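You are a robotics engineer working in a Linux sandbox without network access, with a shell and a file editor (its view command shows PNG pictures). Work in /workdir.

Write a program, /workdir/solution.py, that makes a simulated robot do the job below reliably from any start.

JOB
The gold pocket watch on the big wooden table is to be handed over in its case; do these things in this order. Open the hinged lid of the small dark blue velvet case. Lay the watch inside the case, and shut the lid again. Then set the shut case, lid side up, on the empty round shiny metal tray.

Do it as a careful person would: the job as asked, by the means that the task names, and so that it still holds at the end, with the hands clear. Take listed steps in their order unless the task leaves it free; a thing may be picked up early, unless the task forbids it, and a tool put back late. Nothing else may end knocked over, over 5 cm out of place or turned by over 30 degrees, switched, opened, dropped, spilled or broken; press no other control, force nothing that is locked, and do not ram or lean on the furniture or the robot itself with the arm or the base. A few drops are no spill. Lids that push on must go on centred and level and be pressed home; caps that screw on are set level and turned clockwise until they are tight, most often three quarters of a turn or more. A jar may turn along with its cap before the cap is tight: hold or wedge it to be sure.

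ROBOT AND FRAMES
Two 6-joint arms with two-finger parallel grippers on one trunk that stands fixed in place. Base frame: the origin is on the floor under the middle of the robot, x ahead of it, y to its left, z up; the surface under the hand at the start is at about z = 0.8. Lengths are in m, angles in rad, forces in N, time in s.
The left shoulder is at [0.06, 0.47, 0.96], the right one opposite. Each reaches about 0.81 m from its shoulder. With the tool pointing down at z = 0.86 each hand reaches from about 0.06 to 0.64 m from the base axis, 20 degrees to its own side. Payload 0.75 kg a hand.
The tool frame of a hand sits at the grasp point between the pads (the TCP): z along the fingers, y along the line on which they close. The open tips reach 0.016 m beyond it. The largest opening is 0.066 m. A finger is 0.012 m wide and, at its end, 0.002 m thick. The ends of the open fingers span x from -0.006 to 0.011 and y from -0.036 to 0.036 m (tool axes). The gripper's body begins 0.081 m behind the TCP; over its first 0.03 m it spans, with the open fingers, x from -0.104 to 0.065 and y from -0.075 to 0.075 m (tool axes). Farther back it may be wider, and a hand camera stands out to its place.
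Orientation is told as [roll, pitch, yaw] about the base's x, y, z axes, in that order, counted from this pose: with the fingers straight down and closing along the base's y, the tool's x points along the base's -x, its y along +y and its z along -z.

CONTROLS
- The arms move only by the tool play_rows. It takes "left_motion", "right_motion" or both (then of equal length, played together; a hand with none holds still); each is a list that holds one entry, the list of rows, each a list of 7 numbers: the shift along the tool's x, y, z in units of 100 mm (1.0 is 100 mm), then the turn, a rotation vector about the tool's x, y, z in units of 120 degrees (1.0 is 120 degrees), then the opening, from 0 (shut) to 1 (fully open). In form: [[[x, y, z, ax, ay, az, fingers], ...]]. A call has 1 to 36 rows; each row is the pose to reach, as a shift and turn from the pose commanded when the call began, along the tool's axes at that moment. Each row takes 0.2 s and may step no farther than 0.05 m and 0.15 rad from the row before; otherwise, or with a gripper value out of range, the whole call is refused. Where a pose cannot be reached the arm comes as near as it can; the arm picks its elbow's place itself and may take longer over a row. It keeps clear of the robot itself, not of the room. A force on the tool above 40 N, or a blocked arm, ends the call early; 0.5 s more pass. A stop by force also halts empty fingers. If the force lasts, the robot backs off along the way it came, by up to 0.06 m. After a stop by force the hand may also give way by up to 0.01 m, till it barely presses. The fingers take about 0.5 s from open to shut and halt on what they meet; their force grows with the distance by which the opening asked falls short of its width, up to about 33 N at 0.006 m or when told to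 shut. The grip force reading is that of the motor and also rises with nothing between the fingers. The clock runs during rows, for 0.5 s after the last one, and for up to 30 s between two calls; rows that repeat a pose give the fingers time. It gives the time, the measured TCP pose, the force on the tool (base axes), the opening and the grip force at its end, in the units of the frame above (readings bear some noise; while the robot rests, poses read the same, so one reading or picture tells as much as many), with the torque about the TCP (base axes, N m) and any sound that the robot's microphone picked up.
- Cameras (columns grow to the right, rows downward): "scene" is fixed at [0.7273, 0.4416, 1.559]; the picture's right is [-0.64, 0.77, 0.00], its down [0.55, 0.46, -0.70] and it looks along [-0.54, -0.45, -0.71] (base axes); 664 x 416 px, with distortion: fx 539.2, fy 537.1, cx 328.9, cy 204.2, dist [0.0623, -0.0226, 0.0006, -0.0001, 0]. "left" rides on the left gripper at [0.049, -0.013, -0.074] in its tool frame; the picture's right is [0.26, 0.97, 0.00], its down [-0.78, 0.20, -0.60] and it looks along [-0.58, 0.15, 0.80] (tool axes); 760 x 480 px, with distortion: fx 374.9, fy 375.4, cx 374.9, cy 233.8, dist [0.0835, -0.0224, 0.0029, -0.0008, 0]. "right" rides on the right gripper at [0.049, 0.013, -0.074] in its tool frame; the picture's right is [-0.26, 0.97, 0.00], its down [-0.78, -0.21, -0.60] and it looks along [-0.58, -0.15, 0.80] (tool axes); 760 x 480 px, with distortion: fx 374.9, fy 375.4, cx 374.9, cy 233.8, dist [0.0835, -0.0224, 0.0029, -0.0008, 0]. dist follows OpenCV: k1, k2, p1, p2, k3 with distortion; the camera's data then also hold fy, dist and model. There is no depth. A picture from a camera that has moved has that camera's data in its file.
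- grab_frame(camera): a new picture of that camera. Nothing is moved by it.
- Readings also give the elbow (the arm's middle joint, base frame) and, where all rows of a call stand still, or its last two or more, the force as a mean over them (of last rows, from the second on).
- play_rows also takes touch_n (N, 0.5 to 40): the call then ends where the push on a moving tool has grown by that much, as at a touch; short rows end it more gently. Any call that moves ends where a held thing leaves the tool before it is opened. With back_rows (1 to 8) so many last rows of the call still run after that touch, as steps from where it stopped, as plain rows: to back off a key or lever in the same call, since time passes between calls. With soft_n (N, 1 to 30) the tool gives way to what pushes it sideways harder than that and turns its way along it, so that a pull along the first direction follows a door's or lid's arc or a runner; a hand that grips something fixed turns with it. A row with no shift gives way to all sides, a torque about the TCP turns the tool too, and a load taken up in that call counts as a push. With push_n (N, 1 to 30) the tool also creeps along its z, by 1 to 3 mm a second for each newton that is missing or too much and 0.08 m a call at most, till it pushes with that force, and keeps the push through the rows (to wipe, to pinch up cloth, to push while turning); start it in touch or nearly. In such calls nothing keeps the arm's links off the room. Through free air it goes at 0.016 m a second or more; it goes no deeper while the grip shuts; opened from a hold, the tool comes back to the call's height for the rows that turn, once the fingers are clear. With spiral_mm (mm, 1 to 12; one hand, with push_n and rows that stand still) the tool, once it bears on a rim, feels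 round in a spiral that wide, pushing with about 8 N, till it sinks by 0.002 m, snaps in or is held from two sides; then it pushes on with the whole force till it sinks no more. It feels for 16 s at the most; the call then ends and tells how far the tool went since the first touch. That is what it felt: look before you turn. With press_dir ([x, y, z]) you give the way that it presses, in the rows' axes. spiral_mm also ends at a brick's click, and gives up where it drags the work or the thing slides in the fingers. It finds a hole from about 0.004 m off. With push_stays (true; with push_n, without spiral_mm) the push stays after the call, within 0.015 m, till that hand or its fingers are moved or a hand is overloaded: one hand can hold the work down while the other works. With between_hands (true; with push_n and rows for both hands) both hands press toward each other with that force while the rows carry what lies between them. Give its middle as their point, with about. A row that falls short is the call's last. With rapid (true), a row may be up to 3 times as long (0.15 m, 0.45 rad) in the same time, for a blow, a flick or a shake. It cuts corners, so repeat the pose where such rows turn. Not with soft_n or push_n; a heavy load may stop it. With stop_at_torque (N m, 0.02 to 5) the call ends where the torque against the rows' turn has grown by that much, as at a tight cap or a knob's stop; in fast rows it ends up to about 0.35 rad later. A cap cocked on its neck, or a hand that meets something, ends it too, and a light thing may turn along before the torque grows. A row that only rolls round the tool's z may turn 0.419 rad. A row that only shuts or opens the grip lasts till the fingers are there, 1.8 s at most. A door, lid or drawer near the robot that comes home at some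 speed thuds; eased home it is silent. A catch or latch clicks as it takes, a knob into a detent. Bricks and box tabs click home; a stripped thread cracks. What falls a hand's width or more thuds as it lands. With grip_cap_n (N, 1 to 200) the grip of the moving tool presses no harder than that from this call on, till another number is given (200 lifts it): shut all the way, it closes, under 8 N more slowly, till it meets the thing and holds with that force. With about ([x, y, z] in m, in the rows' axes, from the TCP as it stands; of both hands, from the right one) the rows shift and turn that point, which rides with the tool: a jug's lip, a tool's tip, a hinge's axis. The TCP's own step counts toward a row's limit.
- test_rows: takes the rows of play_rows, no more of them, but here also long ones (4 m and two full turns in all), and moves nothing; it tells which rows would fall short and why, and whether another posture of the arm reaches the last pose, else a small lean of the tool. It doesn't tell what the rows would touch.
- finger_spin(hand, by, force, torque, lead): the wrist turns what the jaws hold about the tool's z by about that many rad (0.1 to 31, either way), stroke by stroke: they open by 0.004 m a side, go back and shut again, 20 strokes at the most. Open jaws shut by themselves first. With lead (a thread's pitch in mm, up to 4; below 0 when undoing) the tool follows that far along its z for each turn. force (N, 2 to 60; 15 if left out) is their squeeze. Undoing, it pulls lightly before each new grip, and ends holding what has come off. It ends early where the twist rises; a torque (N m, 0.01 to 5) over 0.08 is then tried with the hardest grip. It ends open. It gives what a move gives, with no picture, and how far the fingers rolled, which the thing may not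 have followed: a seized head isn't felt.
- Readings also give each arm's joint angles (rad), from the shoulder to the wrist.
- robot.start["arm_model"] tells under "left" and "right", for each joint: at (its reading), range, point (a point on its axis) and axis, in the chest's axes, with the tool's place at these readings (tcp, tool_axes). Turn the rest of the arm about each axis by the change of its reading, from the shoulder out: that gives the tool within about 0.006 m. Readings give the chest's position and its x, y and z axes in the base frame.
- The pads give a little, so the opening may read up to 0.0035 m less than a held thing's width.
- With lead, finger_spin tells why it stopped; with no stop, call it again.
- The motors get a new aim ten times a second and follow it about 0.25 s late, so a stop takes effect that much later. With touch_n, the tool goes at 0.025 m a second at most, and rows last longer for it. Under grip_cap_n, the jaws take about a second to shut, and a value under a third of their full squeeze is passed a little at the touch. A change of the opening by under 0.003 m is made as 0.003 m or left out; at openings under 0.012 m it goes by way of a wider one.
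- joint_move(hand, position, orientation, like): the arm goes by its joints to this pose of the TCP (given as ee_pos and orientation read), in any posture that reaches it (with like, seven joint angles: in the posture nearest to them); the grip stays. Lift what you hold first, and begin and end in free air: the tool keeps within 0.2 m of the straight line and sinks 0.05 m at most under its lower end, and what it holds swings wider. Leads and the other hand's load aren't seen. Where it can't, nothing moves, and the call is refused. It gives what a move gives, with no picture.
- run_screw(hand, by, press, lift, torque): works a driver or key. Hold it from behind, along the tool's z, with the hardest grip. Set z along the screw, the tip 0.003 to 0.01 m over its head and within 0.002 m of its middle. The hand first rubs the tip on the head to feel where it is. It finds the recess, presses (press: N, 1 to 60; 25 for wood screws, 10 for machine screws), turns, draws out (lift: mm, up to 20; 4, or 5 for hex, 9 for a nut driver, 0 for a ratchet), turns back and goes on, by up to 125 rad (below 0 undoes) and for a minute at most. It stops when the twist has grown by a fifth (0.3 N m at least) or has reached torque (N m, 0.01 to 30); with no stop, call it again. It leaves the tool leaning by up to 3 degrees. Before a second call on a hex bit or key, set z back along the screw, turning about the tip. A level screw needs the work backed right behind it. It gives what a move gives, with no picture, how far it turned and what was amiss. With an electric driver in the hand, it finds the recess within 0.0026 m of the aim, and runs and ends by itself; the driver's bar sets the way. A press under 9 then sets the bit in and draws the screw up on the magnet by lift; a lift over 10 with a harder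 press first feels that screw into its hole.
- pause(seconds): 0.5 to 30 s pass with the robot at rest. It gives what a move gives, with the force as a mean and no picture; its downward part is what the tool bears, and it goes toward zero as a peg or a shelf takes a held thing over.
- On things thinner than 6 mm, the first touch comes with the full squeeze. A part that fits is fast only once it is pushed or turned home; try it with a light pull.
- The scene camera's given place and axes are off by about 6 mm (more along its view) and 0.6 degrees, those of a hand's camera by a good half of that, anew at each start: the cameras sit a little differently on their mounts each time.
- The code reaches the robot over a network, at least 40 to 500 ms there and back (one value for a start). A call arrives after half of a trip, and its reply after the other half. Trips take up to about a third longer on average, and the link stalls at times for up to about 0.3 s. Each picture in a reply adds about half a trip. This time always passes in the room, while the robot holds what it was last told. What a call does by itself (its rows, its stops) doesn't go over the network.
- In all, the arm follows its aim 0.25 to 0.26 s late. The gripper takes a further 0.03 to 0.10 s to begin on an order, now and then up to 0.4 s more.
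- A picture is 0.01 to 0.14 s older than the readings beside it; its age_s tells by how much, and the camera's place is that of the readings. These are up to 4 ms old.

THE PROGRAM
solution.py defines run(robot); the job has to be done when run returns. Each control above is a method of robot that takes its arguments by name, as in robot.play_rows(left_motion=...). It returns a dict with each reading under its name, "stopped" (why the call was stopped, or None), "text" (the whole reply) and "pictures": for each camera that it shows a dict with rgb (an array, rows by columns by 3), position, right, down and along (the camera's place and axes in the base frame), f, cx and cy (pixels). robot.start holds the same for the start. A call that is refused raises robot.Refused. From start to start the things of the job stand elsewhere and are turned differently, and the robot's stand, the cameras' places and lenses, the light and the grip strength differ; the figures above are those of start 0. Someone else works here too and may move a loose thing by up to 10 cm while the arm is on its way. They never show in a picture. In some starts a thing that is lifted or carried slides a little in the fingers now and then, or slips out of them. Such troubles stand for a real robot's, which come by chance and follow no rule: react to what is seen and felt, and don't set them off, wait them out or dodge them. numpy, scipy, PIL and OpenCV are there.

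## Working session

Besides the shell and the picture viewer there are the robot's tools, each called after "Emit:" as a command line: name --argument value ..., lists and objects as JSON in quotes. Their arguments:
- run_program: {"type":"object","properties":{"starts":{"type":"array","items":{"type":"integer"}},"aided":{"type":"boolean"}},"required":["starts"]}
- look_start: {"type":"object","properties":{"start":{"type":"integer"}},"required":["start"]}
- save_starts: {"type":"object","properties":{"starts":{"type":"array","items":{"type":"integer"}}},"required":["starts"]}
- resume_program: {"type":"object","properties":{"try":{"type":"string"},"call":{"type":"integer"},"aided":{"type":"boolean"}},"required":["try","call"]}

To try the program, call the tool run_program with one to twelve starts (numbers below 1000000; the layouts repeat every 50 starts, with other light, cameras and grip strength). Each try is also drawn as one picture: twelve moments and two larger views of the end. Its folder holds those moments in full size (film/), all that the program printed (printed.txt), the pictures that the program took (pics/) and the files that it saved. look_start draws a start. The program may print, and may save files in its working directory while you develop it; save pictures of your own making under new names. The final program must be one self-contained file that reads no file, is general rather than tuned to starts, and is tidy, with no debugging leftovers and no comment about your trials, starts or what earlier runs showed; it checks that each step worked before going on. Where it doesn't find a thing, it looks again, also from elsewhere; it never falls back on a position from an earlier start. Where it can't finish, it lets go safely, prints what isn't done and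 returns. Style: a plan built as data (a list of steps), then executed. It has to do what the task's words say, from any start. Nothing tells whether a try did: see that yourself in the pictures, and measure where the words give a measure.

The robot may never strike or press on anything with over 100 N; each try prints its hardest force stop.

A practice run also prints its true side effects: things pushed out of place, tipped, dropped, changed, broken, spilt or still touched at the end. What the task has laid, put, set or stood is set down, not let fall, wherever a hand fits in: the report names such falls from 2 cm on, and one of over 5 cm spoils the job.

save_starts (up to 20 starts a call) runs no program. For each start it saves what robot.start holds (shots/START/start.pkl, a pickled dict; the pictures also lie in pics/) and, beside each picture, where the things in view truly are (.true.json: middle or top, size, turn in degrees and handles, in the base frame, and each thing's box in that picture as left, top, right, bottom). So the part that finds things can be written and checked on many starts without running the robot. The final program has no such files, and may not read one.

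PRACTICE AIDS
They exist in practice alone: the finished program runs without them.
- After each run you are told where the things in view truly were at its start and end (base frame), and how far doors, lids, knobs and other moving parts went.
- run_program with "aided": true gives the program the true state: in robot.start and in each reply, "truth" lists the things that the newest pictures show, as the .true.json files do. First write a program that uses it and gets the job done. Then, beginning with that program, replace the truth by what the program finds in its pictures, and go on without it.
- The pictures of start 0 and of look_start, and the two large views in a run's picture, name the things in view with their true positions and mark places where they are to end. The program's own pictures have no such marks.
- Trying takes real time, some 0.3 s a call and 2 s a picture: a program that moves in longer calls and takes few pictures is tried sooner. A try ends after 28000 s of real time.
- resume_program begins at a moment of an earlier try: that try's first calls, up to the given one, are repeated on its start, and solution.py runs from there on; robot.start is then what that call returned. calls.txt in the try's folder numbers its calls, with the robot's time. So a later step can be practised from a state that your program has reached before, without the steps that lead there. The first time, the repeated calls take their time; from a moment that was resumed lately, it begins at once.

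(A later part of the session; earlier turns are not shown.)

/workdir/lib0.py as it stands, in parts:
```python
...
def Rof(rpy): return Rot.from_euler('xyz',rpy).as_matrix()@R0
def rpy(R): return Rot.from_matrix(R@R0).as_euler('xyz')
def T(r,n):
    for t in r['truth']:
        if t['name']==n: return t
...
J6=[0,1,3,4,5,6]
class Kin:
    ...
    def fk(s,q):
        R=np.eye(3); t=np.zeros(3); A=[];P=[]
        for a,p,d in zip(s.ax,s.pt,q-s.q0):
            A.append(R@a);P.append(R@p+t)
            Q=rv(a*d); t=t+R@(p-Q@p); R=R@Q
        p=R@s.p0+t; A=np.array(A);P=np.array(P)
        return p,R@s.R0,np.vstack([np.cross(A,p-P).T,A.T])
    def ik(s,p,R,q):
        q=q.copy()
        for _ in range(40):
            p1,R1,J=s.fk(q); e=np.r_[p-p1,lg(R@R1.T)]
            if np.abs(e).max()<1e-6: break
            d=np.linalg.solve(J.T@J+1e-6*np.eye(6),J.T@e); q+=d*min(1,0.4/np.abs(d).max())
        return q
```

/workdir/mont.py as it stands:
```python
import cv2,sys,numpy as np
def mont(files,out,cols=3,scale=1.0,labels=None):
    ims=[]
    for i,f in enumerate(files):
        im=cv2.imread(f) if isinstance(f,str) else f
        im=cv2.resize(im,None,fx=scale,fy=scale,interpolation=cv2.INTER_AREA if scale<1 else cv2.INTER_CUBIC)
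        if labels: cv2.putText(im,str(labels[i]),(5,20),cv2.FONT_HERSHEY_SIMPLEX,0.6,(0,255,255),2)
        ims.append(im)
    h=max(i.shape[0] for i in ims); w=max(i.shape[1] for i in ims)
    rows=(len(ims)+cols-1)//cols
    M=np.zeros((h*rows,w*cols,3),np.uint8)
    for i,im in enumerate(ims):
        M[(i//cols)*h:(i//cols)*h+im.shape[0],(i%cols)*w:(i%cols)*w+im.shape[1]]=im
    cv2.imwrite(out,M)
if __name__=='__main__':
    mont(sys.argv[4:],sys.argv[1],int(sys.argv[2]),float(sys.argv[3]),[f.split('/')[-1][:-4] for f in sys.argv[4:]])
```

```bash
cd /workdir; cat > an.py <<'E'
from lib0 import *
import sys
np.set_printoptions(precision=1,suppress=True,linewidth=200)
s,log=pickle.load(open(sys.argv[1],'rb'))
K=Kin(s,'right')
qp=None;qcp=None
for p,R,r in log:
    q=np.array(r['right_joint angles'])[J6]
    pm=np.array(r['right_ee_pos']);Rm=Rof(r['right_orientation'])
    qc=K.ik(p,R,q); qm=K.ik(pm,Rm,q)
    if qp is None: qp=qm;qcp=qc
    print('cmd-meas',(p-pm)*1000,'dqc',(qc-qcp)[[0,1,2,4]]*1000,'dq',(qm-qp)[[0,1,2,4]]*1000,'lag',(qc-qm)*1000,'F',np.array(r['right_contact_force']))
    qp=qm;qcp=qc
print((K.fk(q)[0]-pm)*1000,(q-qm)*1000)
E
python3 an.py runs/004_start0/log.pkl | sed 's/  */ /g'
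```

```text
cmd-meas [ 1.4 -0.5 0.8] dqc [0. 0. 0. 0.] dq [0. 0. 0. 0.] lag [-4.2 0.2 -3.3 2.7 1.3 -7.4] F [1.8 1.8 5.9]
cmd-meas [ 1.1 -0.4 1.7] dqc [-0. -0. 0. -0.] dq [-0.6 1.8 0.6 -2.4] lag [-3.6 -1.6 -3.8 2.7 3.7 -6.7] F [1.9 2.9 5.1]
cmd-meas [3. 0.1 3.5] dqc [-2.9 4.7 -7.2 2.4] dq [-0.7 5.3 -1.3 1.6] lag [-5.7 -2.2 -9.7 3.5 4.5 -9.3] F [-3.3 -1.5 4. ]
cmd-meas [4.5 1.5 5.2] dqc [-2.9 4.7 -7.2 2.5] dq [-3.6 3.3 1.3 -1. ] lag [ -5.1 -0.8 -18.2 3.3 8. -8.5] F [-11.8 -8.9 -2.3]
cmd-meas [3.7 1.1 5.3] dqc [-2.9 4.7 -7.2 2.5] dq [ -2.9 7.8 -11.5 4.4] lag [ -5. -3.8 -13.9 4.2 6.1 -10.9] F [-12.9 -8.1 -1.1]
cmd-meas [4.2 0.8 5.3] dqc [-2.9 4.8 -7.3 2.5] dq [-2. 3.7 -5.7 1.4] lag [ -5.9 -2.7 -15.5 3.4 7.3 -11.4] F [-12. -8. -2.6]
cmd-meas [3.9 1.4 5.3] dqc [-2.8 4.8 -7.3 2.6] dq [-4.1 4.7 -7.3 3.1] lag [ -4.7 -2.7 -15.6 4.3 6.7 -10.5] F [-11.7 -6.8 -1.6]
cmd-meas [4. 2. 5.6] dqc [-2.8 4.8 -7.4 2.6] dq [-4.4 4.8 -6.4 3.1] lag [ -3.1 -2.7 -16.6 3. 6.1 -8.3] F [-13.1 -7.5 -0.7]
cmd-meas [3.7 1.2 5.9] dqc [-2.8 4.8 -7.4 2.6] dq [ -1.7 7.3 -10.2 2.9] lag [ -4.2 -5.2 -13.8 3.1 5.9 -9.4] F [-13.6 -8. -2.4]
cmd-meas [3.5 1.3 5.3] dqc [-2.8 4.8 -7.5 2.6] dq [-3.3 4.2 -8.8 4.6] lag [ -3.7 -4.6 -12.5 3.1 3.9 -9. ] F [-12.1 -8.4 -2.1]
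cmd-meas [1.4 1.2 5.2] dqc [ 2.8 -4.8 7.5 -2.6] dq [ 0.1 0.3 -0.8 0.5] lag [-1. -9.7 -4.3 3.1 0.8 -6.2] F [-0.4 -0.4 1.6]
cmd-meas [-0.6 1.2 5.3] dqc [ 2.8 -4.8 7.4 -2.6] dq [ 0. 0.1 0.1 -0.3] lag [ 1.8 -14.6 3. 3.1 -1.6 -3.5] F [5.6 3.7 3.6]
cmd-meas [0.6 1.9 7.9] dqc [ 2.8 -4.8 7.4 -2.6] dq [ 3.5 0.3 9.2 -0.4] lag [ 1.2 -19.8 1.2 3.9 -3.8 -2.4] F [8.4 4.6 2.5]
cmd-meas [-0.1 2.3 9.4] dqc [ 2.8 -4.8 7.3 -2.6] dq [ 0.7 1. 4.1 -0.7] lag [ 3.3 -25.6 4.5 3.1 -5.6 0.1] F [9.5 6. 2.6]
cmd-meas [ 0.4 2.3 11.5] dqc [ 2.9 -4.8 7.3 -2.5] dq [ 3.6 -2. 10.9 -7.6] lag [ 2.5 -28.4 0.8 3.2 -0.6 -0.7] F [11.4 6.6 0.6]
cmd-meas [ 0.8 1.9 13.5] dqc [ 2.9 -4.7 7.2 -2.5] dq [ 4.2 1. 6. -2. ] lag [ 1.2 -34.2 2. 3.1 -1. -1.9] F [12.3 7.9 -0.4]
cmd-meas [ 1.7 1.9 15.4] dqc [ 2.9 -4.7 7.2 -2.5] dq [ 4.3 -0.1 7.5 -1. ] lag [ -0.2 -38.8 1.8 3.2 -2.5 -3.2] F [14.1 9.4 -1.1]
cmd-meas [ 1.3 2.3 15.2] dqc [ 2.9 -4.7 7.2 -2.4] dq [ 1.5 -4.7 6.6 -1.9] lag [ 1.2 -38.8 2.3 3.1 -3.1 -1.8] F [13.8 9.7 -1.1]
cmd-meas [ 1. 2.1 14.9] dqc [ 2.9 -4.7 7.1 -2.4] dq [ 2.9 -4. 5.2 -1.1] lag [ 1.3 -39.5 4.2 3. -4.4 -1.6] F [13.3 9. -1.4]
cmd-meas [ 1.3 2.2 14.1] dqc [ 3. -4.7 7.1 -2.4] dq [ 3. -8.3 9.9 -4.3] lag [ 1.3 -35.8 1.4 2.4 -2.4 -1.5] F [12.9 8.4 -1.4]
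cmd-meas [ 1.1 2.1 14.8] dqc [ 0. -2.9 -3.1 6. ] dq [ 0.1 -2.7 -0.8 1.3] lag [ 1.2 -36. -0.8 2.9 2.3 -1.8] F [10.9 6.6 -3.7]
cmd-meas [ 1.7 2.3 15.8] dqc [-0. -2.8 -3.1 6. ] dq [ 0.9 -2.9 0.7 2.8] lag [ 0.3 -36. -4.7 3.7 5.5 -3. ] F [ 6.7 4.2 -6.3]
cmd-meas [ 2.3 2.7 15.9] dqc [-0. -2.8 -3.2 6. ] dq [-0.5 -4. -0.9 6.5] lag [ 0.8 -34.7 -7. 2.4 4.9 -1.9] F [ 7.4 3.7 -6.1]
cmd-meas [ 3.2 3.3 16.9] dqc [-0. -2.8 -3.2 6. ] dq [ 0.5 -1.3 -1.5 8.5] lag [ 0.3 -36.2 -8.7 3.2 2.5 -2.7] F [ 1.6 1.8 -7.7]
cmd-meas [ 3.7 4.2 17.6] dqc [-0. -2.7 -3.3 6. ] dq [-1.3 -4.2 1.6 3.4] lag [ 1.6 -34.7 -13.6 2.6 5.1 -1.1] F [ 1.3 -0.4 -8.1]
cmd-meas [ 4.3 4.4 17.7] dqc [-0. -2.7 -3.3 6. ] dq [ 0.7 -2.9 -2.6 8.3] lag [ 0.9 -34.5 -14.3 3. 2.8 -1.9] F [-1. 0.2 -8.9]
cmd-meas [ 3.7 3.8 18.1] dqc [ 0. -2.7 -3.4 6. ] dq [ 0.3 0.1 -6.1 6. ] lag [ 0.6 -37.2 -11.6 3. 2.8 -2.1] F [-0.3 -0.5 -9.5]
cmd-meas [ 3.9 3.9 18.5] dqc [-0. -2.6 -3.4 6. ] dq [ 0.1 -3. -1.4 4.4] lag [ 0.5 -36.9 -13.6 3. 4.4 -2.2] F [-0.7 -0.3 -8.8]
cmd-meas [ 3.9 3.9 16.5] dqc [ 0. 2.6 3.4 -6. ] dq [0. 0. 0. 0.] lag [ 0.5 -34.3 -10.2 3. -1.6 -2.2] F [ 4. 2.6 -4.4]
cmd-meas [ 2.7 3. 14.5] dqc [ 0. 2.7 3.4 -6. ] dq [-0.1 0.6 -1.1 -5.9] lag [ 0.6 -32.2 -5.7 2.8 -1.7 -2.2] F [ 5.8 4. -2.1]
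cmd-meas [ 1.5 2.2 12.7] dqc [ 0. 2.7 3.3 -6. ] dq [ 0.4 0.6 -0.3 -6.8] lag [ 0.2 -30. -2.1 4.2 -0.9 -3.3] F [11.5 9.2 0. ]
cmd-meas [ 1. 1.9 11. ] dqc [ 0. 2.7 3.3 -6. ] dq [-1.4 0.2 0.7 -4.1] lag [ 1.6 -27.5 0.5 1.4 -2.8 -0.7] F [10.6 7.7 1.7]
cmd-meas [1. 1.7 9. ] dqc [ 0. 2.8 3.2 -6. ] dq [ 0.8 -2.3 3.3 -5.5] lag [ 0.8 -22.5 0.4 2.3 -3.3 -2. ] F [8.9 6.6 2.4]
cmd-meas [0.8 1.3 8.1] dqc [-0. 2.8 3.2 -6. ] dq [ 0.3 1.1 2.3 -6.3] lag [ 0.6 -20.8 1.2 1.8 -3. -2.1] F [7.6 5.5 2.1]
cmd-meas [0.6 1.1 6.9] dqc [-0. 2.8 3.1 -6. ] dq [ 0.6 0.2 2.6 -5.8] lag [ -0. -18.2 1.8 3. -3.2 -3.3] F [7.2 4.8 3.1]
cmd-meas [0.8 1.5 6.3] dqc [-0. 2.9 3.1 -6. ] dq [-1.3 0.2 4.9 -6.3] lag [ 1.2 -15.5 -0.1 1.2 -2.8 -1.2] F [6.3 4.4 2.5]
cmd-meas [0.2 1. 4.3] dqc [-0. 2.9 3. -6. ] dq [ 0.8 -0.8 1.1 -5.5] lag [ 0.4 -11.9 1.9 2.8 -3.2 -2.8] F [4.7 3.6 4.4]
cmd-meas [0.4 1.2 3.4] dqc [-0. 2.9 3. -6. ] dq [-0.9 0.1 3.9 -5.3] lag [ 1.3 -9. 1. 1. -3.9 -1.1] F [4.5 2.5 4.4]
cmd-meas [ 4. 1.2 11.2] dqc [ -5.4 -10.4 -12.9 23.3] dq [ 0.6 0.3 0.1 13. ] lag [ -4.6 -19.8 -12. 2.3 6.4 -5.5] F [-2.8 -2.1 -3.8]
cmd-meas [ 3. 1. 15.4] dqc [-14.6 -14.4 5.4 8.9] dq [-15.3 -0.1 0. 9.3] lag [ -3.9 -34. -6.6 3.4 6. -7.2] F [ 5.9 4.3 -5. ]
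cmd-meas [4.5 2.2 5.6] dqc [ -0. 69.1 -73.7 4.7] dq [ -1. 37.1 -62.9 6. ] lag [ -2.9 -2.1 -17.5 1.7 4.7 -5.6] F [-11.7 -7.7 -2.1]
cmd-meas [ 0.2 2.9 14.7] dqc [ 7.1 -49.9 74.5 -24.6] dq [ -0.4 -13. 52.9 -16.3] lag [ 4.6 -39. 4.2 1.8 -3.5 2.1] F [13.7 9. -1.5]
cmd-meas [ 0.3 2.8 12.5] dqc [ 37.8 -44.9 123.9 -79. ] dq [ 37.9 -47.1 122.2 -76.6] lag [ 4.5 -36.8 5.9 1.7 -5.9 4. ] F [12.3 8.8 -2.2]
cmd-meas [ 1. 2.4 11.4] dqc [ 1. -24.3 50.6 -26.3] dq [ 3.6 -27. 51.8 -26.3] lag [ 2. -34.1 4.6 3. -5.8 0.6] F [12.5 8.2 -1.4]
cmd-meas [2.9 4.5 4.2] dqc [ 17.5 35.6 -46.6 11. ] dq [ 15.7 1.7 -25.7 1.4] lag [ 3.7 -0.2 -16.3 1.5 3.8 3. ] F [-9.3 -8.9 -0.9]
cmd-meas [4.4 2.1 4.9] dqc [-42.5 15.1 -39.1 24. ] dq [-35.5 16.8 -39.1 22.3] lag [ -3.3 -1.9 -16.2 2. 5.5 -4.3] F [-10.2 -8.2 -0.6]
cmd-meas [5.1 2.7 4.3] dqc [-14.1 41.3 -28.7 -12.6] dq [-14.4 42.7 -33.1 -1. ] lag [ -3.1 -3.3 -11.8 1.9 -6.1 -6. ] F [-11.2 -7.8 1.7]
cmd-meas [ 1.7 2.8 13.8] dqc [ 5.5 -38.6 49. -10.4] dq [ 0.5 -5.1 35.6 -15. ] lag [ 1.9 -36.8 1.5 2.9 -1.5 -1.3] F [12.7 8.6 -1.9]
cmd-meas [ 1.4 3.1 12.7] dqc [ 13.9 -27.8 49.4 -21.6] dq [ 11.9 -29.7 49.5 -20.9] lag [ 3.9 -34.9 1.5 0.7 -2.2 3.8] F [12.8 8. -3.1]
cmd-meas [ 5.4 3.9 12.9] dqc [ -5. 11.3 -33.7 22.4] dq [ 0.6 0.1 -16.7 15.6] lag [ -1.7 -23.7 -15.5 3. 4.6 -3. ] F [-4.7 -4.1 -6.3]
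cmd-meas [ 0.3 2.1 12.6] dqc [ 9.3 -36.2 16.9 19.3] dq [ 4.9 -26.5 1.5 18.6] lag [ 2.7 -33.4 -0.1 2.6 5.3 1.6] F [11.2 8.4 -3.9]
cmd-meas [ 6.1 2.6 17. ] dqc [-60.1 -12.4 -51.1 63.5] dq [-52.5 -13.8 -32.8 60.3] lag [ -4.9 -32.1 -18.4 2.9 8.5 -7.8] F [-2.2 0. -7.6]
cmd-meas [ 5.7 3.1 16.6] dqc [ 0. -0. -0. 0.] dq [-2.3 0.4 -2.1 3.3] lag [ -2.6 -32.5 -16.3 1.7 5.2 -5. ] F [-2.7 0.9 -8.5]
[0. 0.1 0.2] [ 0.4 -0.7 0.1 -0.7 -0.3 1.1]
```

```bash
cd /workdir; cat > an2.py <<'E'
from lib0 import *
import sys
np.set_printoptions(precision=3,suppress=True,linewidth=200)
for f in sys.argv[1:]:
  s,log=pickle.load(open(f,'rb'))
  K=Kin(s,'right')
  L=[];Tq=[]
  for p,R,r in log:
    q=np.array(r['right_joint angles'])[J6]
    pm=np.array(r['right_ee_pos']);Rm=Rof(r['right_orientation'])
    qc=K.ik(p,R,q); qm=K.ik(pm,Rm,q)
    J=K.fk(qm)[2]
    L.append(qc-qm);Tq.append(J.T@np.r_[r['right_contact_force'],r['right_ft_torque']])
  L=np.array(L);Tq=np.array(Tq)
  for j in range(6):
    a,b=np.polyfit(Tq[:,j],L[:,j],1)
    print(j,'kp %.1f'%(-1/a),'sag %.1f'%(b*1000),'res %.1f'%(np.std(L[:,j]-a*Tq[:,j]-b)*1000),'lag range',np.percentile(L[:,j],[3,97])*1000,'tau',np.percentile(Tq[:,j],[3,97]))
E
python3 an2.py runs/004_start0/log.pkl runs/004_start3/log.pkl
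```

```text
0 kp 164.3 sag -0.5 res 2.1 lag range [-5.37   4.166] tau [-0.493  0.624]
1 kp 577.6 sag -21.6 res 13.9 lag range [-38.91   -0.512] tau [-1.831  3.197]
2 kp 501.4 sag -7.1 res 2.5 lag range [-17.792   4.538] tau [-4.972  5.173]
3 kp -820.8 sag 2.8 res 0.8 lag range [1.141 4.184] tau [-0.333  0.273]
4 kp -784.6 sag 1.9 res 3.5 lag range [-5.868  7.573] tau [-3.042  2.714]
5 kp 13.6 sag -5.8 res 2.2 lag range [-10.677   3.342] tau [-0.088  0.051]
0 kp 187.9 sag 1.4 res 1.9 lag range [-3.076  6.318] tau [-0.541  0.586]
1 kp 221.2 sag -22.3 res 16.1 lag range [-45.108   1.415] tau [-1.709  3.591]
2 kp 521.2 sag -7.8 res 4.2 lag range [-18.854   6.708] tau [-4.843  4.978]
3 kp -882.7 sag -1.5 res 0.7 lag range [-2.97  -0.461] tau [-0.344  0.243]
4 kp -988.0 sag 4.1 res 4.6 lag range [-4.094 11.47 ] tau [-3.208  2.794]
5 kp 19.3 sag 3.1 res 2.0 lag range [-0.44   9.164] tau [-0.079  0.039]
```

```bash
cd /workdir; cat > an2.py <<'E'
from lib0 import *
import sys
np.set_printoptions(precision=2,suppress=True,linewidth=200)
for f in sys.argv[1:]:
  s,log=pickle.load(open(f,'rb'))
  K=Kin(s,'right')
  L=[];A=[];B=[]
  for p,R,r in log:
    q=np.array(r['right_joint angles'])[J6]
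    pm=np.array(r['right_ee_pos']);Rm=Rof(r['right_orientation'])
    qc=K.ik(p,R,q); qm=K.ik(pm,Rm,q)
    J=K.fk(qm)[2]
    L.append(qc-qm);A.append(J[:3].T@r['right_contact_force']);B.append(J[3:].T@r['right_ft_torque'])
  L=np.array(L)*1000;A=np.array(A);B=np.array(B)
  for j in range(6):
    X=np.c_[A[:,j],B[:,j],np.ones(len(A))]
    c=np.linalg.lstsq(X,L[:,j],rcond=None)[0]
    X2=np.c_[A[:,:3],B[:,3:],np.ones(len(A))]
    c2=np.linalg.lstsq(X2,L[:,j],rcond=None)[0]
    print(j,c,'res %.1f'%np.std(L[:,j]-X@c),c2,'res %.1f'%np.std(L[:,j]-X2@c2))
E
python3 an2.py runs/004_start0/log.pkl runs/004_start3/log.pkl
```

```text
0 [-2.64 40.95 -1.91] res 1.6 [ -1.86   0.42  -0.24 -13.13   1.18 -25.8   -2.55] res 1.4
1 [ -8.21 -43.02 -18.13] res 11.8 [ -1.06 -10.56   4.92 -14.22 -10.3   14.17 -15.21] res 1.9
2 [-1.67  2.84 -6.97] res 2.3 [-2.35 -1.16 -1.46 -4.67 -1.37  5.44 -6.54] res 2.0
3 [ 0.02 11.16  3.47] res 0.7 [ 0.27  0.11 -0.09 12.91 -0.24  0.27  3.51] res 0.7
4 [ 0.29 -9.48  1.53] res 2.0 [  1.49  -0.36  -0.13  16.56 -11.84  13.27   3.02] res 1.7
5 [-2451.13   -56.46    -5.54] res 2.0 [ -2.63   0.61  -0.25 -25.41   1.5  -33.5   -6.74] res 1.7
0 [-3.11 24.06  0.74] res 1.7 [ -2.48   0.16  -0.24  -3.69  -0.53 -16.22   0.56] res 1.6
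1 [-12.57 -59.63 -16.15] res 11.7 [  3.36 -10.62   4.57  12.47  -9.67  -6.74 -14.72] res 2.7
2 [-1.45  5.09 -7.55] res 3.9 [ -4.53  -1.09  -1.33 -36.88   0.66  45.92  -7.28] res 3.5
3 [ 0.65  4.56 -1.39] res 0.7 [ 0.34  0.2  -0.09  2.86  0.63  7.22 -1.49] res 0.6
4 [ -0.14 -13.46   3.42] res 2.4 [  2.18   0.65  -0.11  23.81 -10.53 -21.45   3.55] res 2.2
5 [-7163.52   -47.72     3.02] res 1.9 [ -2.64   0.19  -0.24  -6.65  -0.73 -17.91   3.29] res 1.7
```

```bash
cd /workdir; cat lib0.py > solution.py; cat >> solution.py <<'E'
def run(robot):
    s=robot.start; log=[]
    case=T(s,'velvet jewel case'); c=np.array(case['centre']); yaw=np.radians(case['yaw'])
    def snap(h,r,tag):
        g=robot.grab_frame(camera=h); log.append((tag,h,r,g['pictures'][h],g['truth']))
    def jm(h,p,R):
        try: r=robot.joint_move(hand=h,position=list(map(float,p)),orientation=list(map(float,rpy(R))))
        except robot.Refused as e: print('refused',p,rpy(R),e); return None
        r2=robot.pause(seconds=0.5); r2['cmd']=(p,R)
        return r2
    jm('left',[0.35,0.40,1.0],Rof([0,0,0]))
    jm('right',[0.33,-0.5,0.98],Rof([0,0,0.8]))
    for o in (1,0.66,0.33,0.0):
        robot.play_rows(left_motion=[[[0,0,0,0,0,0,o]]*2],right_motion=[[[0,0,0,0,0,0,o]]*2]); r=robot.pause(seconds=0.5)
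        snap('left',r,'fing'); snap('right',r,'fing')
    robot.play_rows(left_motion=[[[0,0,0,0,0,0,1]]*2],right_motion=[[[0,0,0,0,0,0,1]]*2])
    jm('right',c+[0,0,0.15],Rof([0,0,0]))
    for k,(a,tilt,dz) in enumerate([(0,0,0.1),(0,0,0.07),(0,-0.5,0.08),(0,0.5,0.08),(1.57,0,0.08),(1.57,0.4,0.08),(1.57,-0.5,0.08),(3.0,0,0.08),(3.0,-0.5,0.08),(-1.57,0,0.08),(-1.57,-0.5,0.08)]):
        R=Rof([0,tilt,a]); p=c+[0,0,0.02]-R[:,2]*(dz-0.02)+R[:,0]*0.03
        r=jm('right',p,R)
        if r: snap('right',r,'case')
    pickle.dump((s,log),open('log.pkl','wb'))
E
```

```text
(no output)
```

Emit:
run_program --starts '[0,4,12]' --aided true

```text
start 0: the program ran to its end; ended at 62 s after 56 calls; force stops 0; side effects: none; picture: runs/005_start0/film.png
truly, at the start (base frame, m): jewel case lid middle [0.387, -0.225, 0.829], turned to -0.0 degrees (shut 0.0, open 100.0); pocket watch middle [0.274, 0.072, 0.806], turned -106.0 degrees; jewel case inside top [0.387, -0.225, 0.806], turned 86.0 degrees; velvet jewel case middle [0.387, -0.225, 0.811], turned 86.0 degrees; tarnished salver middle [0.353, 0.26, 0.808], turned -49.0 degrees; walnut middle [0.594, 0.041, 0.82], turned -45.0 degrees; walnut middle [0.594, -0.001, 0.82], turned 50.0 degrees; napkin ring middle [0.32, -0.35, 0.813], turned 90.0 degrees; juice glass middle [0.6, 0.18, 0.843], turned 90.0 degrees; walnut middle [0.63, 0.062, 0.82], turned -78.0 degrees; walnut middle [0.63, -0.022, 0.82], turned 102.0 degrees; nut dish middle [0.63, 0.02, 0.81], turned 90.0 degrees; walnut middle [0.666, 0.041, 0.82], turned -130.0 degrees; leather coaster middle [0.575, -0.16, 0.803], turned 90.0 degrees; walnut middle [0.666, -0.001, 0.82], turned 135.0 degrees; leather coaster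 middle [0.575, -0.26, 0.803], turned 90.0 degrees
truly, at the end (base frame, m): jewel case lid middle [0.388, -0.226, 0.829], turned to -0.0 degrees (shut 0.0, open 100.0); pocket watch middle [0.274, 0.072, 0.806], turned -106.0 degrees; jewel case inside top [0.388, -0.226, 0.806], turned 86.0 degrees; velvet jewel case middle [0.388, -0.226, 0.811], turned 86.0 degrees; tarnished salver middle [0.353, 0.26, 0.808], turned -49.0 degrees; napkin ring middle [0.32, -0.35, 0.813], turned 90.0 degrees; leather coaster middle [0.575, -0.16, 0.803], turned 90.0 degrees; leather coaster middle [0.575, -0.26, 0.803], turned 90.0 degrees; leather coaster middle [0.575, -0.36, 0.803], turned 90.0 degrees; walnut middle [0.594, -0.001, 0.82], turned 50.0 degrees; walnut middle [0.63, -0.022, 0.82], turned 102.0 degrees; walnut middle [0.594, 0.041, 0.82], turned -45.0 degrees; nut dish middle [0.63, 0.02, 0.81], turned 90.0 degrees; walnut middle [0.666, -0.001, 0.82], turned 135.0 degrees; walnut middle [0.63, 0.062, 0.82], turned -78.0 degrees; walnut middle [0.666, 0.041, 0.82], turned -130.0 degrees
truly, parts that move: jewel case lid turns from 0 (shut) to 100 (open) degrees: -0 at the start, -0 to -0 on the way, -0 at the end; lighter trigger slides from 0 (shut) to 5 (open) mm: -0 at the start, -0 to -0 on the way, -0 at the end; remote mode key slides from 0 (shut) to 3 (open) mm: -0 at the start, -0 to -0 on the way, -0 at the end

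start 4: the program ran to its end; ended at 61 s after 56 calls; force stops 0; side effects: none; picture: runs/005_start4/film.png
truly, at the start (base frame, m): jewel case lid middle [0.431, -0.229, 0.829], turned to -0.0 degrees (shut 0.0, open 100.0); pocket watch middle [0.31, -0.044, 0.806], turned -58.0 degrees; jewel case inside top [0.431, -0.229, 0.806], turned 114.0 degrees; velvet jewel case middle [0.431, -0.229, 0.811], turned 114.0 degrees; tarnished salver middle [0.37, 0.25, 0.808], turned 39.0 degrees; napkin ring middle [0.37, -0.4, 0.813], turned 90.0 degrees; leather coaster middle [0.625, -0.41, 0.803], turned 90.0 degrees; leather coaster middle [0.625, -0.31, 0.803], turned 90.0 degrees; leather coaster middle [0.625, -0.21, 0.803], turned 90.0 degrees; candle lighter middle [0.615, -0.62, 0.81], turned -90.0 degrees; walnut middle [0.644, -0.009, 0.82], turned -45.0 degrees; walnut middle [0.644, -0.051, 0.82], turned 50.0 degrees; juice glass middle [0.65, 0.13, 0.843], turned 90.0 degrees; walnut middle [0.68, 0.012, 0.82], turned -78.0 degrees; nut dish middle [0.68, -0.03, 0.81], turned 90.0 degrees; walnut middle [0.68, -0.072, 0.82], turned 102.0 degrees
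truly, at the end (base frame, m): jewel case lid middle [0.438, -0.258, 0.829], turned to -0.0 degrees (shut 0.0, open 100.0); pocket watch middle [0.31, -0.044, 0.806], turned -58.0 degrees; jewel case inside top [0.438, -0.258, 0.806], turned 109.0 degrees; velvet jewel case middle [0.438, -0.258, 0.811], turned 109.0 degrees; tarnished salver middle [0.37, 0.25, 0.808], turned 39.0 degrees; leather coaster middle [0.625, -0.21, 0.803], turned 90.0 degrees; napkin ring middle [0.37, -0.4, 0.813], turned 90.0 degrees; leather coaster middle [0.625, -0.31, 0.803], turned 90.0 degrees; walnut middle [0.644, -0.051, 0.82], turned 50.0 degrees; nut dish middle [0.68, -0.03, 0.81], turned 90.0 degrees; leather coaster middle [0.625, -0.41, 0.803], turned 90.0 degrees; juice glass middle [0.65, 0.13, 0.843], turned 90.0 degrees; side plate middle [0.68, 0.31, 0.81], turned 90.0 degrees; candle lighter middle [0.615, -0.62, 0.81], turned -90.0 degrees; water jug middle [0.69, 0.67, 0.905], turned -70.0 degrees
truly, parts that move: jewel case lid turns from 0 (shut) to 100 (open) degrees: -0 at the start, -0 to -0 on the way, -0 at the end; lighter trigger slides from 0 (shut) to 5 (open) mm: -0 at the start, -0 to -0 on the way, -0 at the end

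start 12: the program ran to its end; ended at 52 s after 56 calls; force stops 0; side effects: none; picture: runs/005_start12/film.png
truly, at the start (base frame, m): jewel case lid middle [0.404, -0.158, 0.829], turned to -0.0 degrees (shut 0.0, open 100.0); pocket watch middle [0.518, -0.03, 0.806], turned 86.0 degrees; jewel case inside top [0.404, -0.158, 0.806], turned -165.0 degrees; velvet jewel case middle [0.404, -0.158, 0.811], turned -165.0 degrees; tarnished salver middle [0.406, 0.228, 0.808], turned 62.0 degrees; napkin ring middle [0.37, -0.4, 0.813], turned 90.0 degrees; leather coaster middle [0.625, -0.21, 0.803], turned 90.0 degrees; juice glass middle [0.65, 0.13, 0.843], turned 90.0 degrees; walnut middle [0.644, -0.009, 0.82], turned -45.0 degrees; leather coaster middle [0.625, -0.31, 0.803], turned 90.0 degrees; walnut middle [0.644, -0.051, 0.82], turned 50.0 degrees; walnut middle [0.68, 0.012, 0.82], turned -78.0 degrees; walnut middle [0.68, -0.072, 0.82], turned 102.0 degrees; nut dish middle [0.68, -0.03, 0.81], turned 90.0 degrees; leather coaster middle [0.625, -0.41, 0.803], turned 90.0 degrees; walnut middle [0.716, -0.009, 0.82], turned -130.0 degrees
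truly, at the end (base frame, m): jewel case lid middle [0.391, -0.161, 0.829], turned to -0.0 degrees (shut 0.0, open 100.0); pocket watch middle [0.518, -0.03, 0.806], turned 86.0 degrees; jewel case inside top [0.391, -0.161, 0.806], turned -171.0 degrees; velvet jewel case middle [0.391, -0.161, 0.811], turned -171.0 degrees; tarnished salver middle [0.406, 0.228, 0.808], turned 62.0 degrees; walnut middle [0.644, -0.051, 0.82], turned 50.0 degrees; leather coaster middle [0.625, -0.21, 0.803], turned 90.0 degrees; walnut middle [0.644, -0.009, 0.82], turned -45.0 degrees; walnut middle [0.68, -0.072, 0.82], turned 102.0 degrees; nut dish middle [0.68, -0.03, 0.81], turned 90.0 degrees; napkin ring middle [0.37, -0.4, 0.813], turned 90.0 degrees; walnut middle [0.68, 0.012, 0.82], turned -78.0 degrees; leather coaster middle [0.625, -0.31, 0.803], turned 90.0 degrees; walnut middle [0.716, -0.051, 0.82], turned 135.0 degrees; walnut middle [0.716, -0.009, 0.82], turned -130.0 degrees; juice glass middle [0.65, 0.13, 0.843], turned 90.0 degrees
truly, parts that move: jewel case lid turns from 0 (shut) to 100 (open) degrees: -0 at the start, -0 to -0 on the way, -0 at the end; lighter trigger slides from 0 (shut) to 5 (open) mm: -0 at the start, -0 to -0 on the way, -0 at the end
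```

```bash
cd /workdir; cat > an3.py <<'E'
from lib0 import *
from mont import mont
import cv2
np.set_printoptions(precision=3,suppress=True,linewidth=200)
s,log=pickle.load(open('runs/005_start4/log.pkl','rb'))
for tag,h,r,p,tr in log:
    if tag=='case': print(r['t'],np.array(r['right_joint angles'])[J6],T({'truth':tr},'velvet jewel case')['centre'])
    else: print(h,r[h+'_grip_width'])
ims=[cv2.cvtColor(p['rgb'],cv2.COLOR_RGB2BGR) for tag,h,r,p,tr in log if tag=='fing' and h=='right']
ims=[(255*(i/255.)**0.6).astype(np.uint8)[60:360,130:630] for i in ims]
mont(ims,'v/a.png',2,1.9)
for st in (0,4,12,20,30):
  d=pickle.load(open(f'shots/{st}/start.pkl','rb'))
  for h in ('left','right'):
    p=d['pictures'][h];R=Rof(d[h+'_orientation'])
    print(st,h,R.T@(p['position']-d[h+'_ee_pos'])*1000,R.T@p['along'],R.T@p['right'],p['f'],p['cx'],p['cy'],p['rgb'].shape)
E
python3 an3.py
```

```text
left 0.0659
right 0.0659
left 0.044
right 0.044
left 0.0221
right 0.0221
left 0.0
right 0.0
26.6 [0.613 0.312 1.695 0.    1.159 0.609] [0.431, -0.229, 0.811]
29.0 [0.613 0.332 1.74  0.002 1.07  0.609] [0.431, -0.229, 0.811]
32.1 [ 0.831  0.19   2.155 -0.688  0.595  1.37 ] [0.431, -0.229, 0.811]
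35.8 [0.476 0.698 1.157 0.222 1.744 0.468] [0.431, -0.229, 0.811]
39.3 [ 0.513  0.382  1.682  0.005  1.115 -1.054] [0.431, -0.229, 0.811]
42.1 [ 0.702  0.543  1.405 -0.298  1.477 -0.801] [0.431, -0.229, 0.811]
45.5 [ 0.244  0.333  1.932  0.641  0.894 -1.742] [0.446, -0.256, 0.811]
48.6 [ 0.531  0.466  1.503  0.003  1.189 -2.468] [0.446, -0.256, 0.811]
51.6 [ 0.403  0.892  0.894  0.251  1.796 -2.595] [0.446, -0.256, 0.811]
57.5 [0.628 0.485 1.52  0.003 1.18  2.197] [0.438, -0.258, 0.811]
60.4 [ 0.812  0.78   1.105 -0.333  1.641  2.416] [0.438, -0.258, 0.811]
0 left [ 47.446 -11.967 -74.345] [-0.576  0.153  0.803] [ 0.256  0.967 -0.   ] 374.9 374.9 233.8 (480, 760, 3)
0 right [ 48.774  13.102 -74.864] [-0.577 -0.153  0.803] [-0.255  0.967  0.001] 374.9 374.9 233.8 (480, 760, 3)
4 left [ 47.446 -12.05  -74.652] [-0.577  0.155  0.802] [ 0.257  0.966 -0.001] 374.9 374.9 233.8 (480, 760, 3)
4 right [ 48.48   13.344 -75.351] [-0.577 -0.153  0.802] [-0.257  0.966 -0.   ] 374.9 374.9 233.8 (480, 760, 3)
12 left [ 46.311 -11.771 -72.999] [-0.577  0.154  0.802] [ 0.256  0.967 -0.002] 374.9 374.9 233.8 (480, 760, 3)
12 right [ 48.545  13.149 -74.701] [-0.576 -0.152  0.803] [-0.257  0.966 -0.001] 374.9 374.9 233.8 (480, 760, 3)
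20 left [ 47.146 -12.349 -74.659] [-0.576  0.152  0.803] [0.256 0.967 0.001] 374.9 374.9 233.8 (480, 760, 3)
20 right [ 48.526  13.019 -75.239] [-0.576 -0.154  0.803] [-0.257  0.967  0.001] 374.9 374.9 233.8 (480, 760, 3)
30 left [ 47.397 -12.099 -74.621] [-0.576  0.153  0.803] [0.257 0.966 0.   ] 374.9 374.9 233.8 (480, 760, 3)
30 right [ 48.651  12.776 -74.909] [-0.577 -0.153  0.802] [-0.255  0.967  0.001] 374.9 374.9 233.8 (480, 760, 3)
```

View /workdir/v/a.png

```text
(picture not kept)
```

```bash
cd /workdir
cat > an4.py <<'E'
from lib0 import *
import cv2
from scipy.optimize import least_squares
np.set_printoptions(precision=2,suppress=True,linewidth=200)
s,log=pickle.load(open('runs/005_start4/log.pkl','rb'))
F=[(r,p) for tag,h,r,p,tr in log if tag=='fing' and h=='right']
r,p=F[0];R=Rof(r['right_orientation'])
Rc=R.T@np.c_[p['right'],p['down'],p['along']]; tc=R.T@(p['position']-r['right_ee_pos'])
Km=np.array([[p['f'],0,p['cx']],[0,p['fy'],p['cy']],[0,0,1]])
def proj(P): return cv2.projectPoints(((np.atleast_2d(P)-tc)@Rc).astype(float),np.zeros(3),np.zeros(3),Km,p['dist'])[0].reshape(-1,2)
def px(k,x,y): return np.array([(x-(k%2)*950)/1.9+130,(y-(k//2)*570)/1.9+60])
W=[.0659,.044,.0221,0]
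obs={'A':[(0,-1,251,240),(1,-1,1271,224),(2,-1,391,776),(0,1,697,131),(1,1,1567,152),(2,1,540,740)],
'B':[(0,-1,281,291),(1,-1,1297,277),(2,-1,412,832),(0,1,700,199),(1,1,1574,217)],
'C':[(0,-1,232,343),(1,-1,1256,330),(2,-1,384,881),(0,1,752,229),(1,1,1612,247)]}
for n,o in obs.items():
    def f(v): return np.concatenate([proj([v[0],v[1]+sg*(W[k]/2+v[3]),v[2]])[0]-px(k,x,y) for k,sg,x,y in o])
    z=least_squares(f,[0,0,0.01,0],x_scale=0.001); print(n,z.x*1000,z.fun)
E
python3 an4.py
python3 - <<'E'
import cv2,numpy as np
from mont import mont
ims=[]
for s,b in ((0,(170,60,350,260)),(12,(0,0,0,0))): pass
L=[]
for s,box in ((9,(430,0,640,160)),(11,(560,60,664,220)),(3,(60,0,260,140)),(10,(50,130,260,290)),(6,(330,30,490,170)),(8,(30,160,150,300))):
    im=cv2.imread(f'shots/{s}/pics/000_scene.png')[box[1]:box[3],box[0]:box[2]]
    L.append((255*(im/255.)**0.55).astype(np.uint8))
mont(L,'v/a.png',3,2.8)
E
```

```text
A [ 4.95  1.29 19.92  0.08] [ 0.54 -0.13 -0.26 -0.24 -0.25  0.41  0.41  0.03 -0.12 -0.35 -0.34  0.28]
B [-5.43  1.24 20.49 -0.1 ] [ 0.41  1.03 -0.25  0.69  0.37  0.66 -0.28 -1.01 -0.23 -1.2 ]
C [-1.91  1.33  3.55  2.05] [-0.02  0.35  0.32 -1.41 -0.57 -0.22  0.37  0.05 -0.12  1.15]
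```

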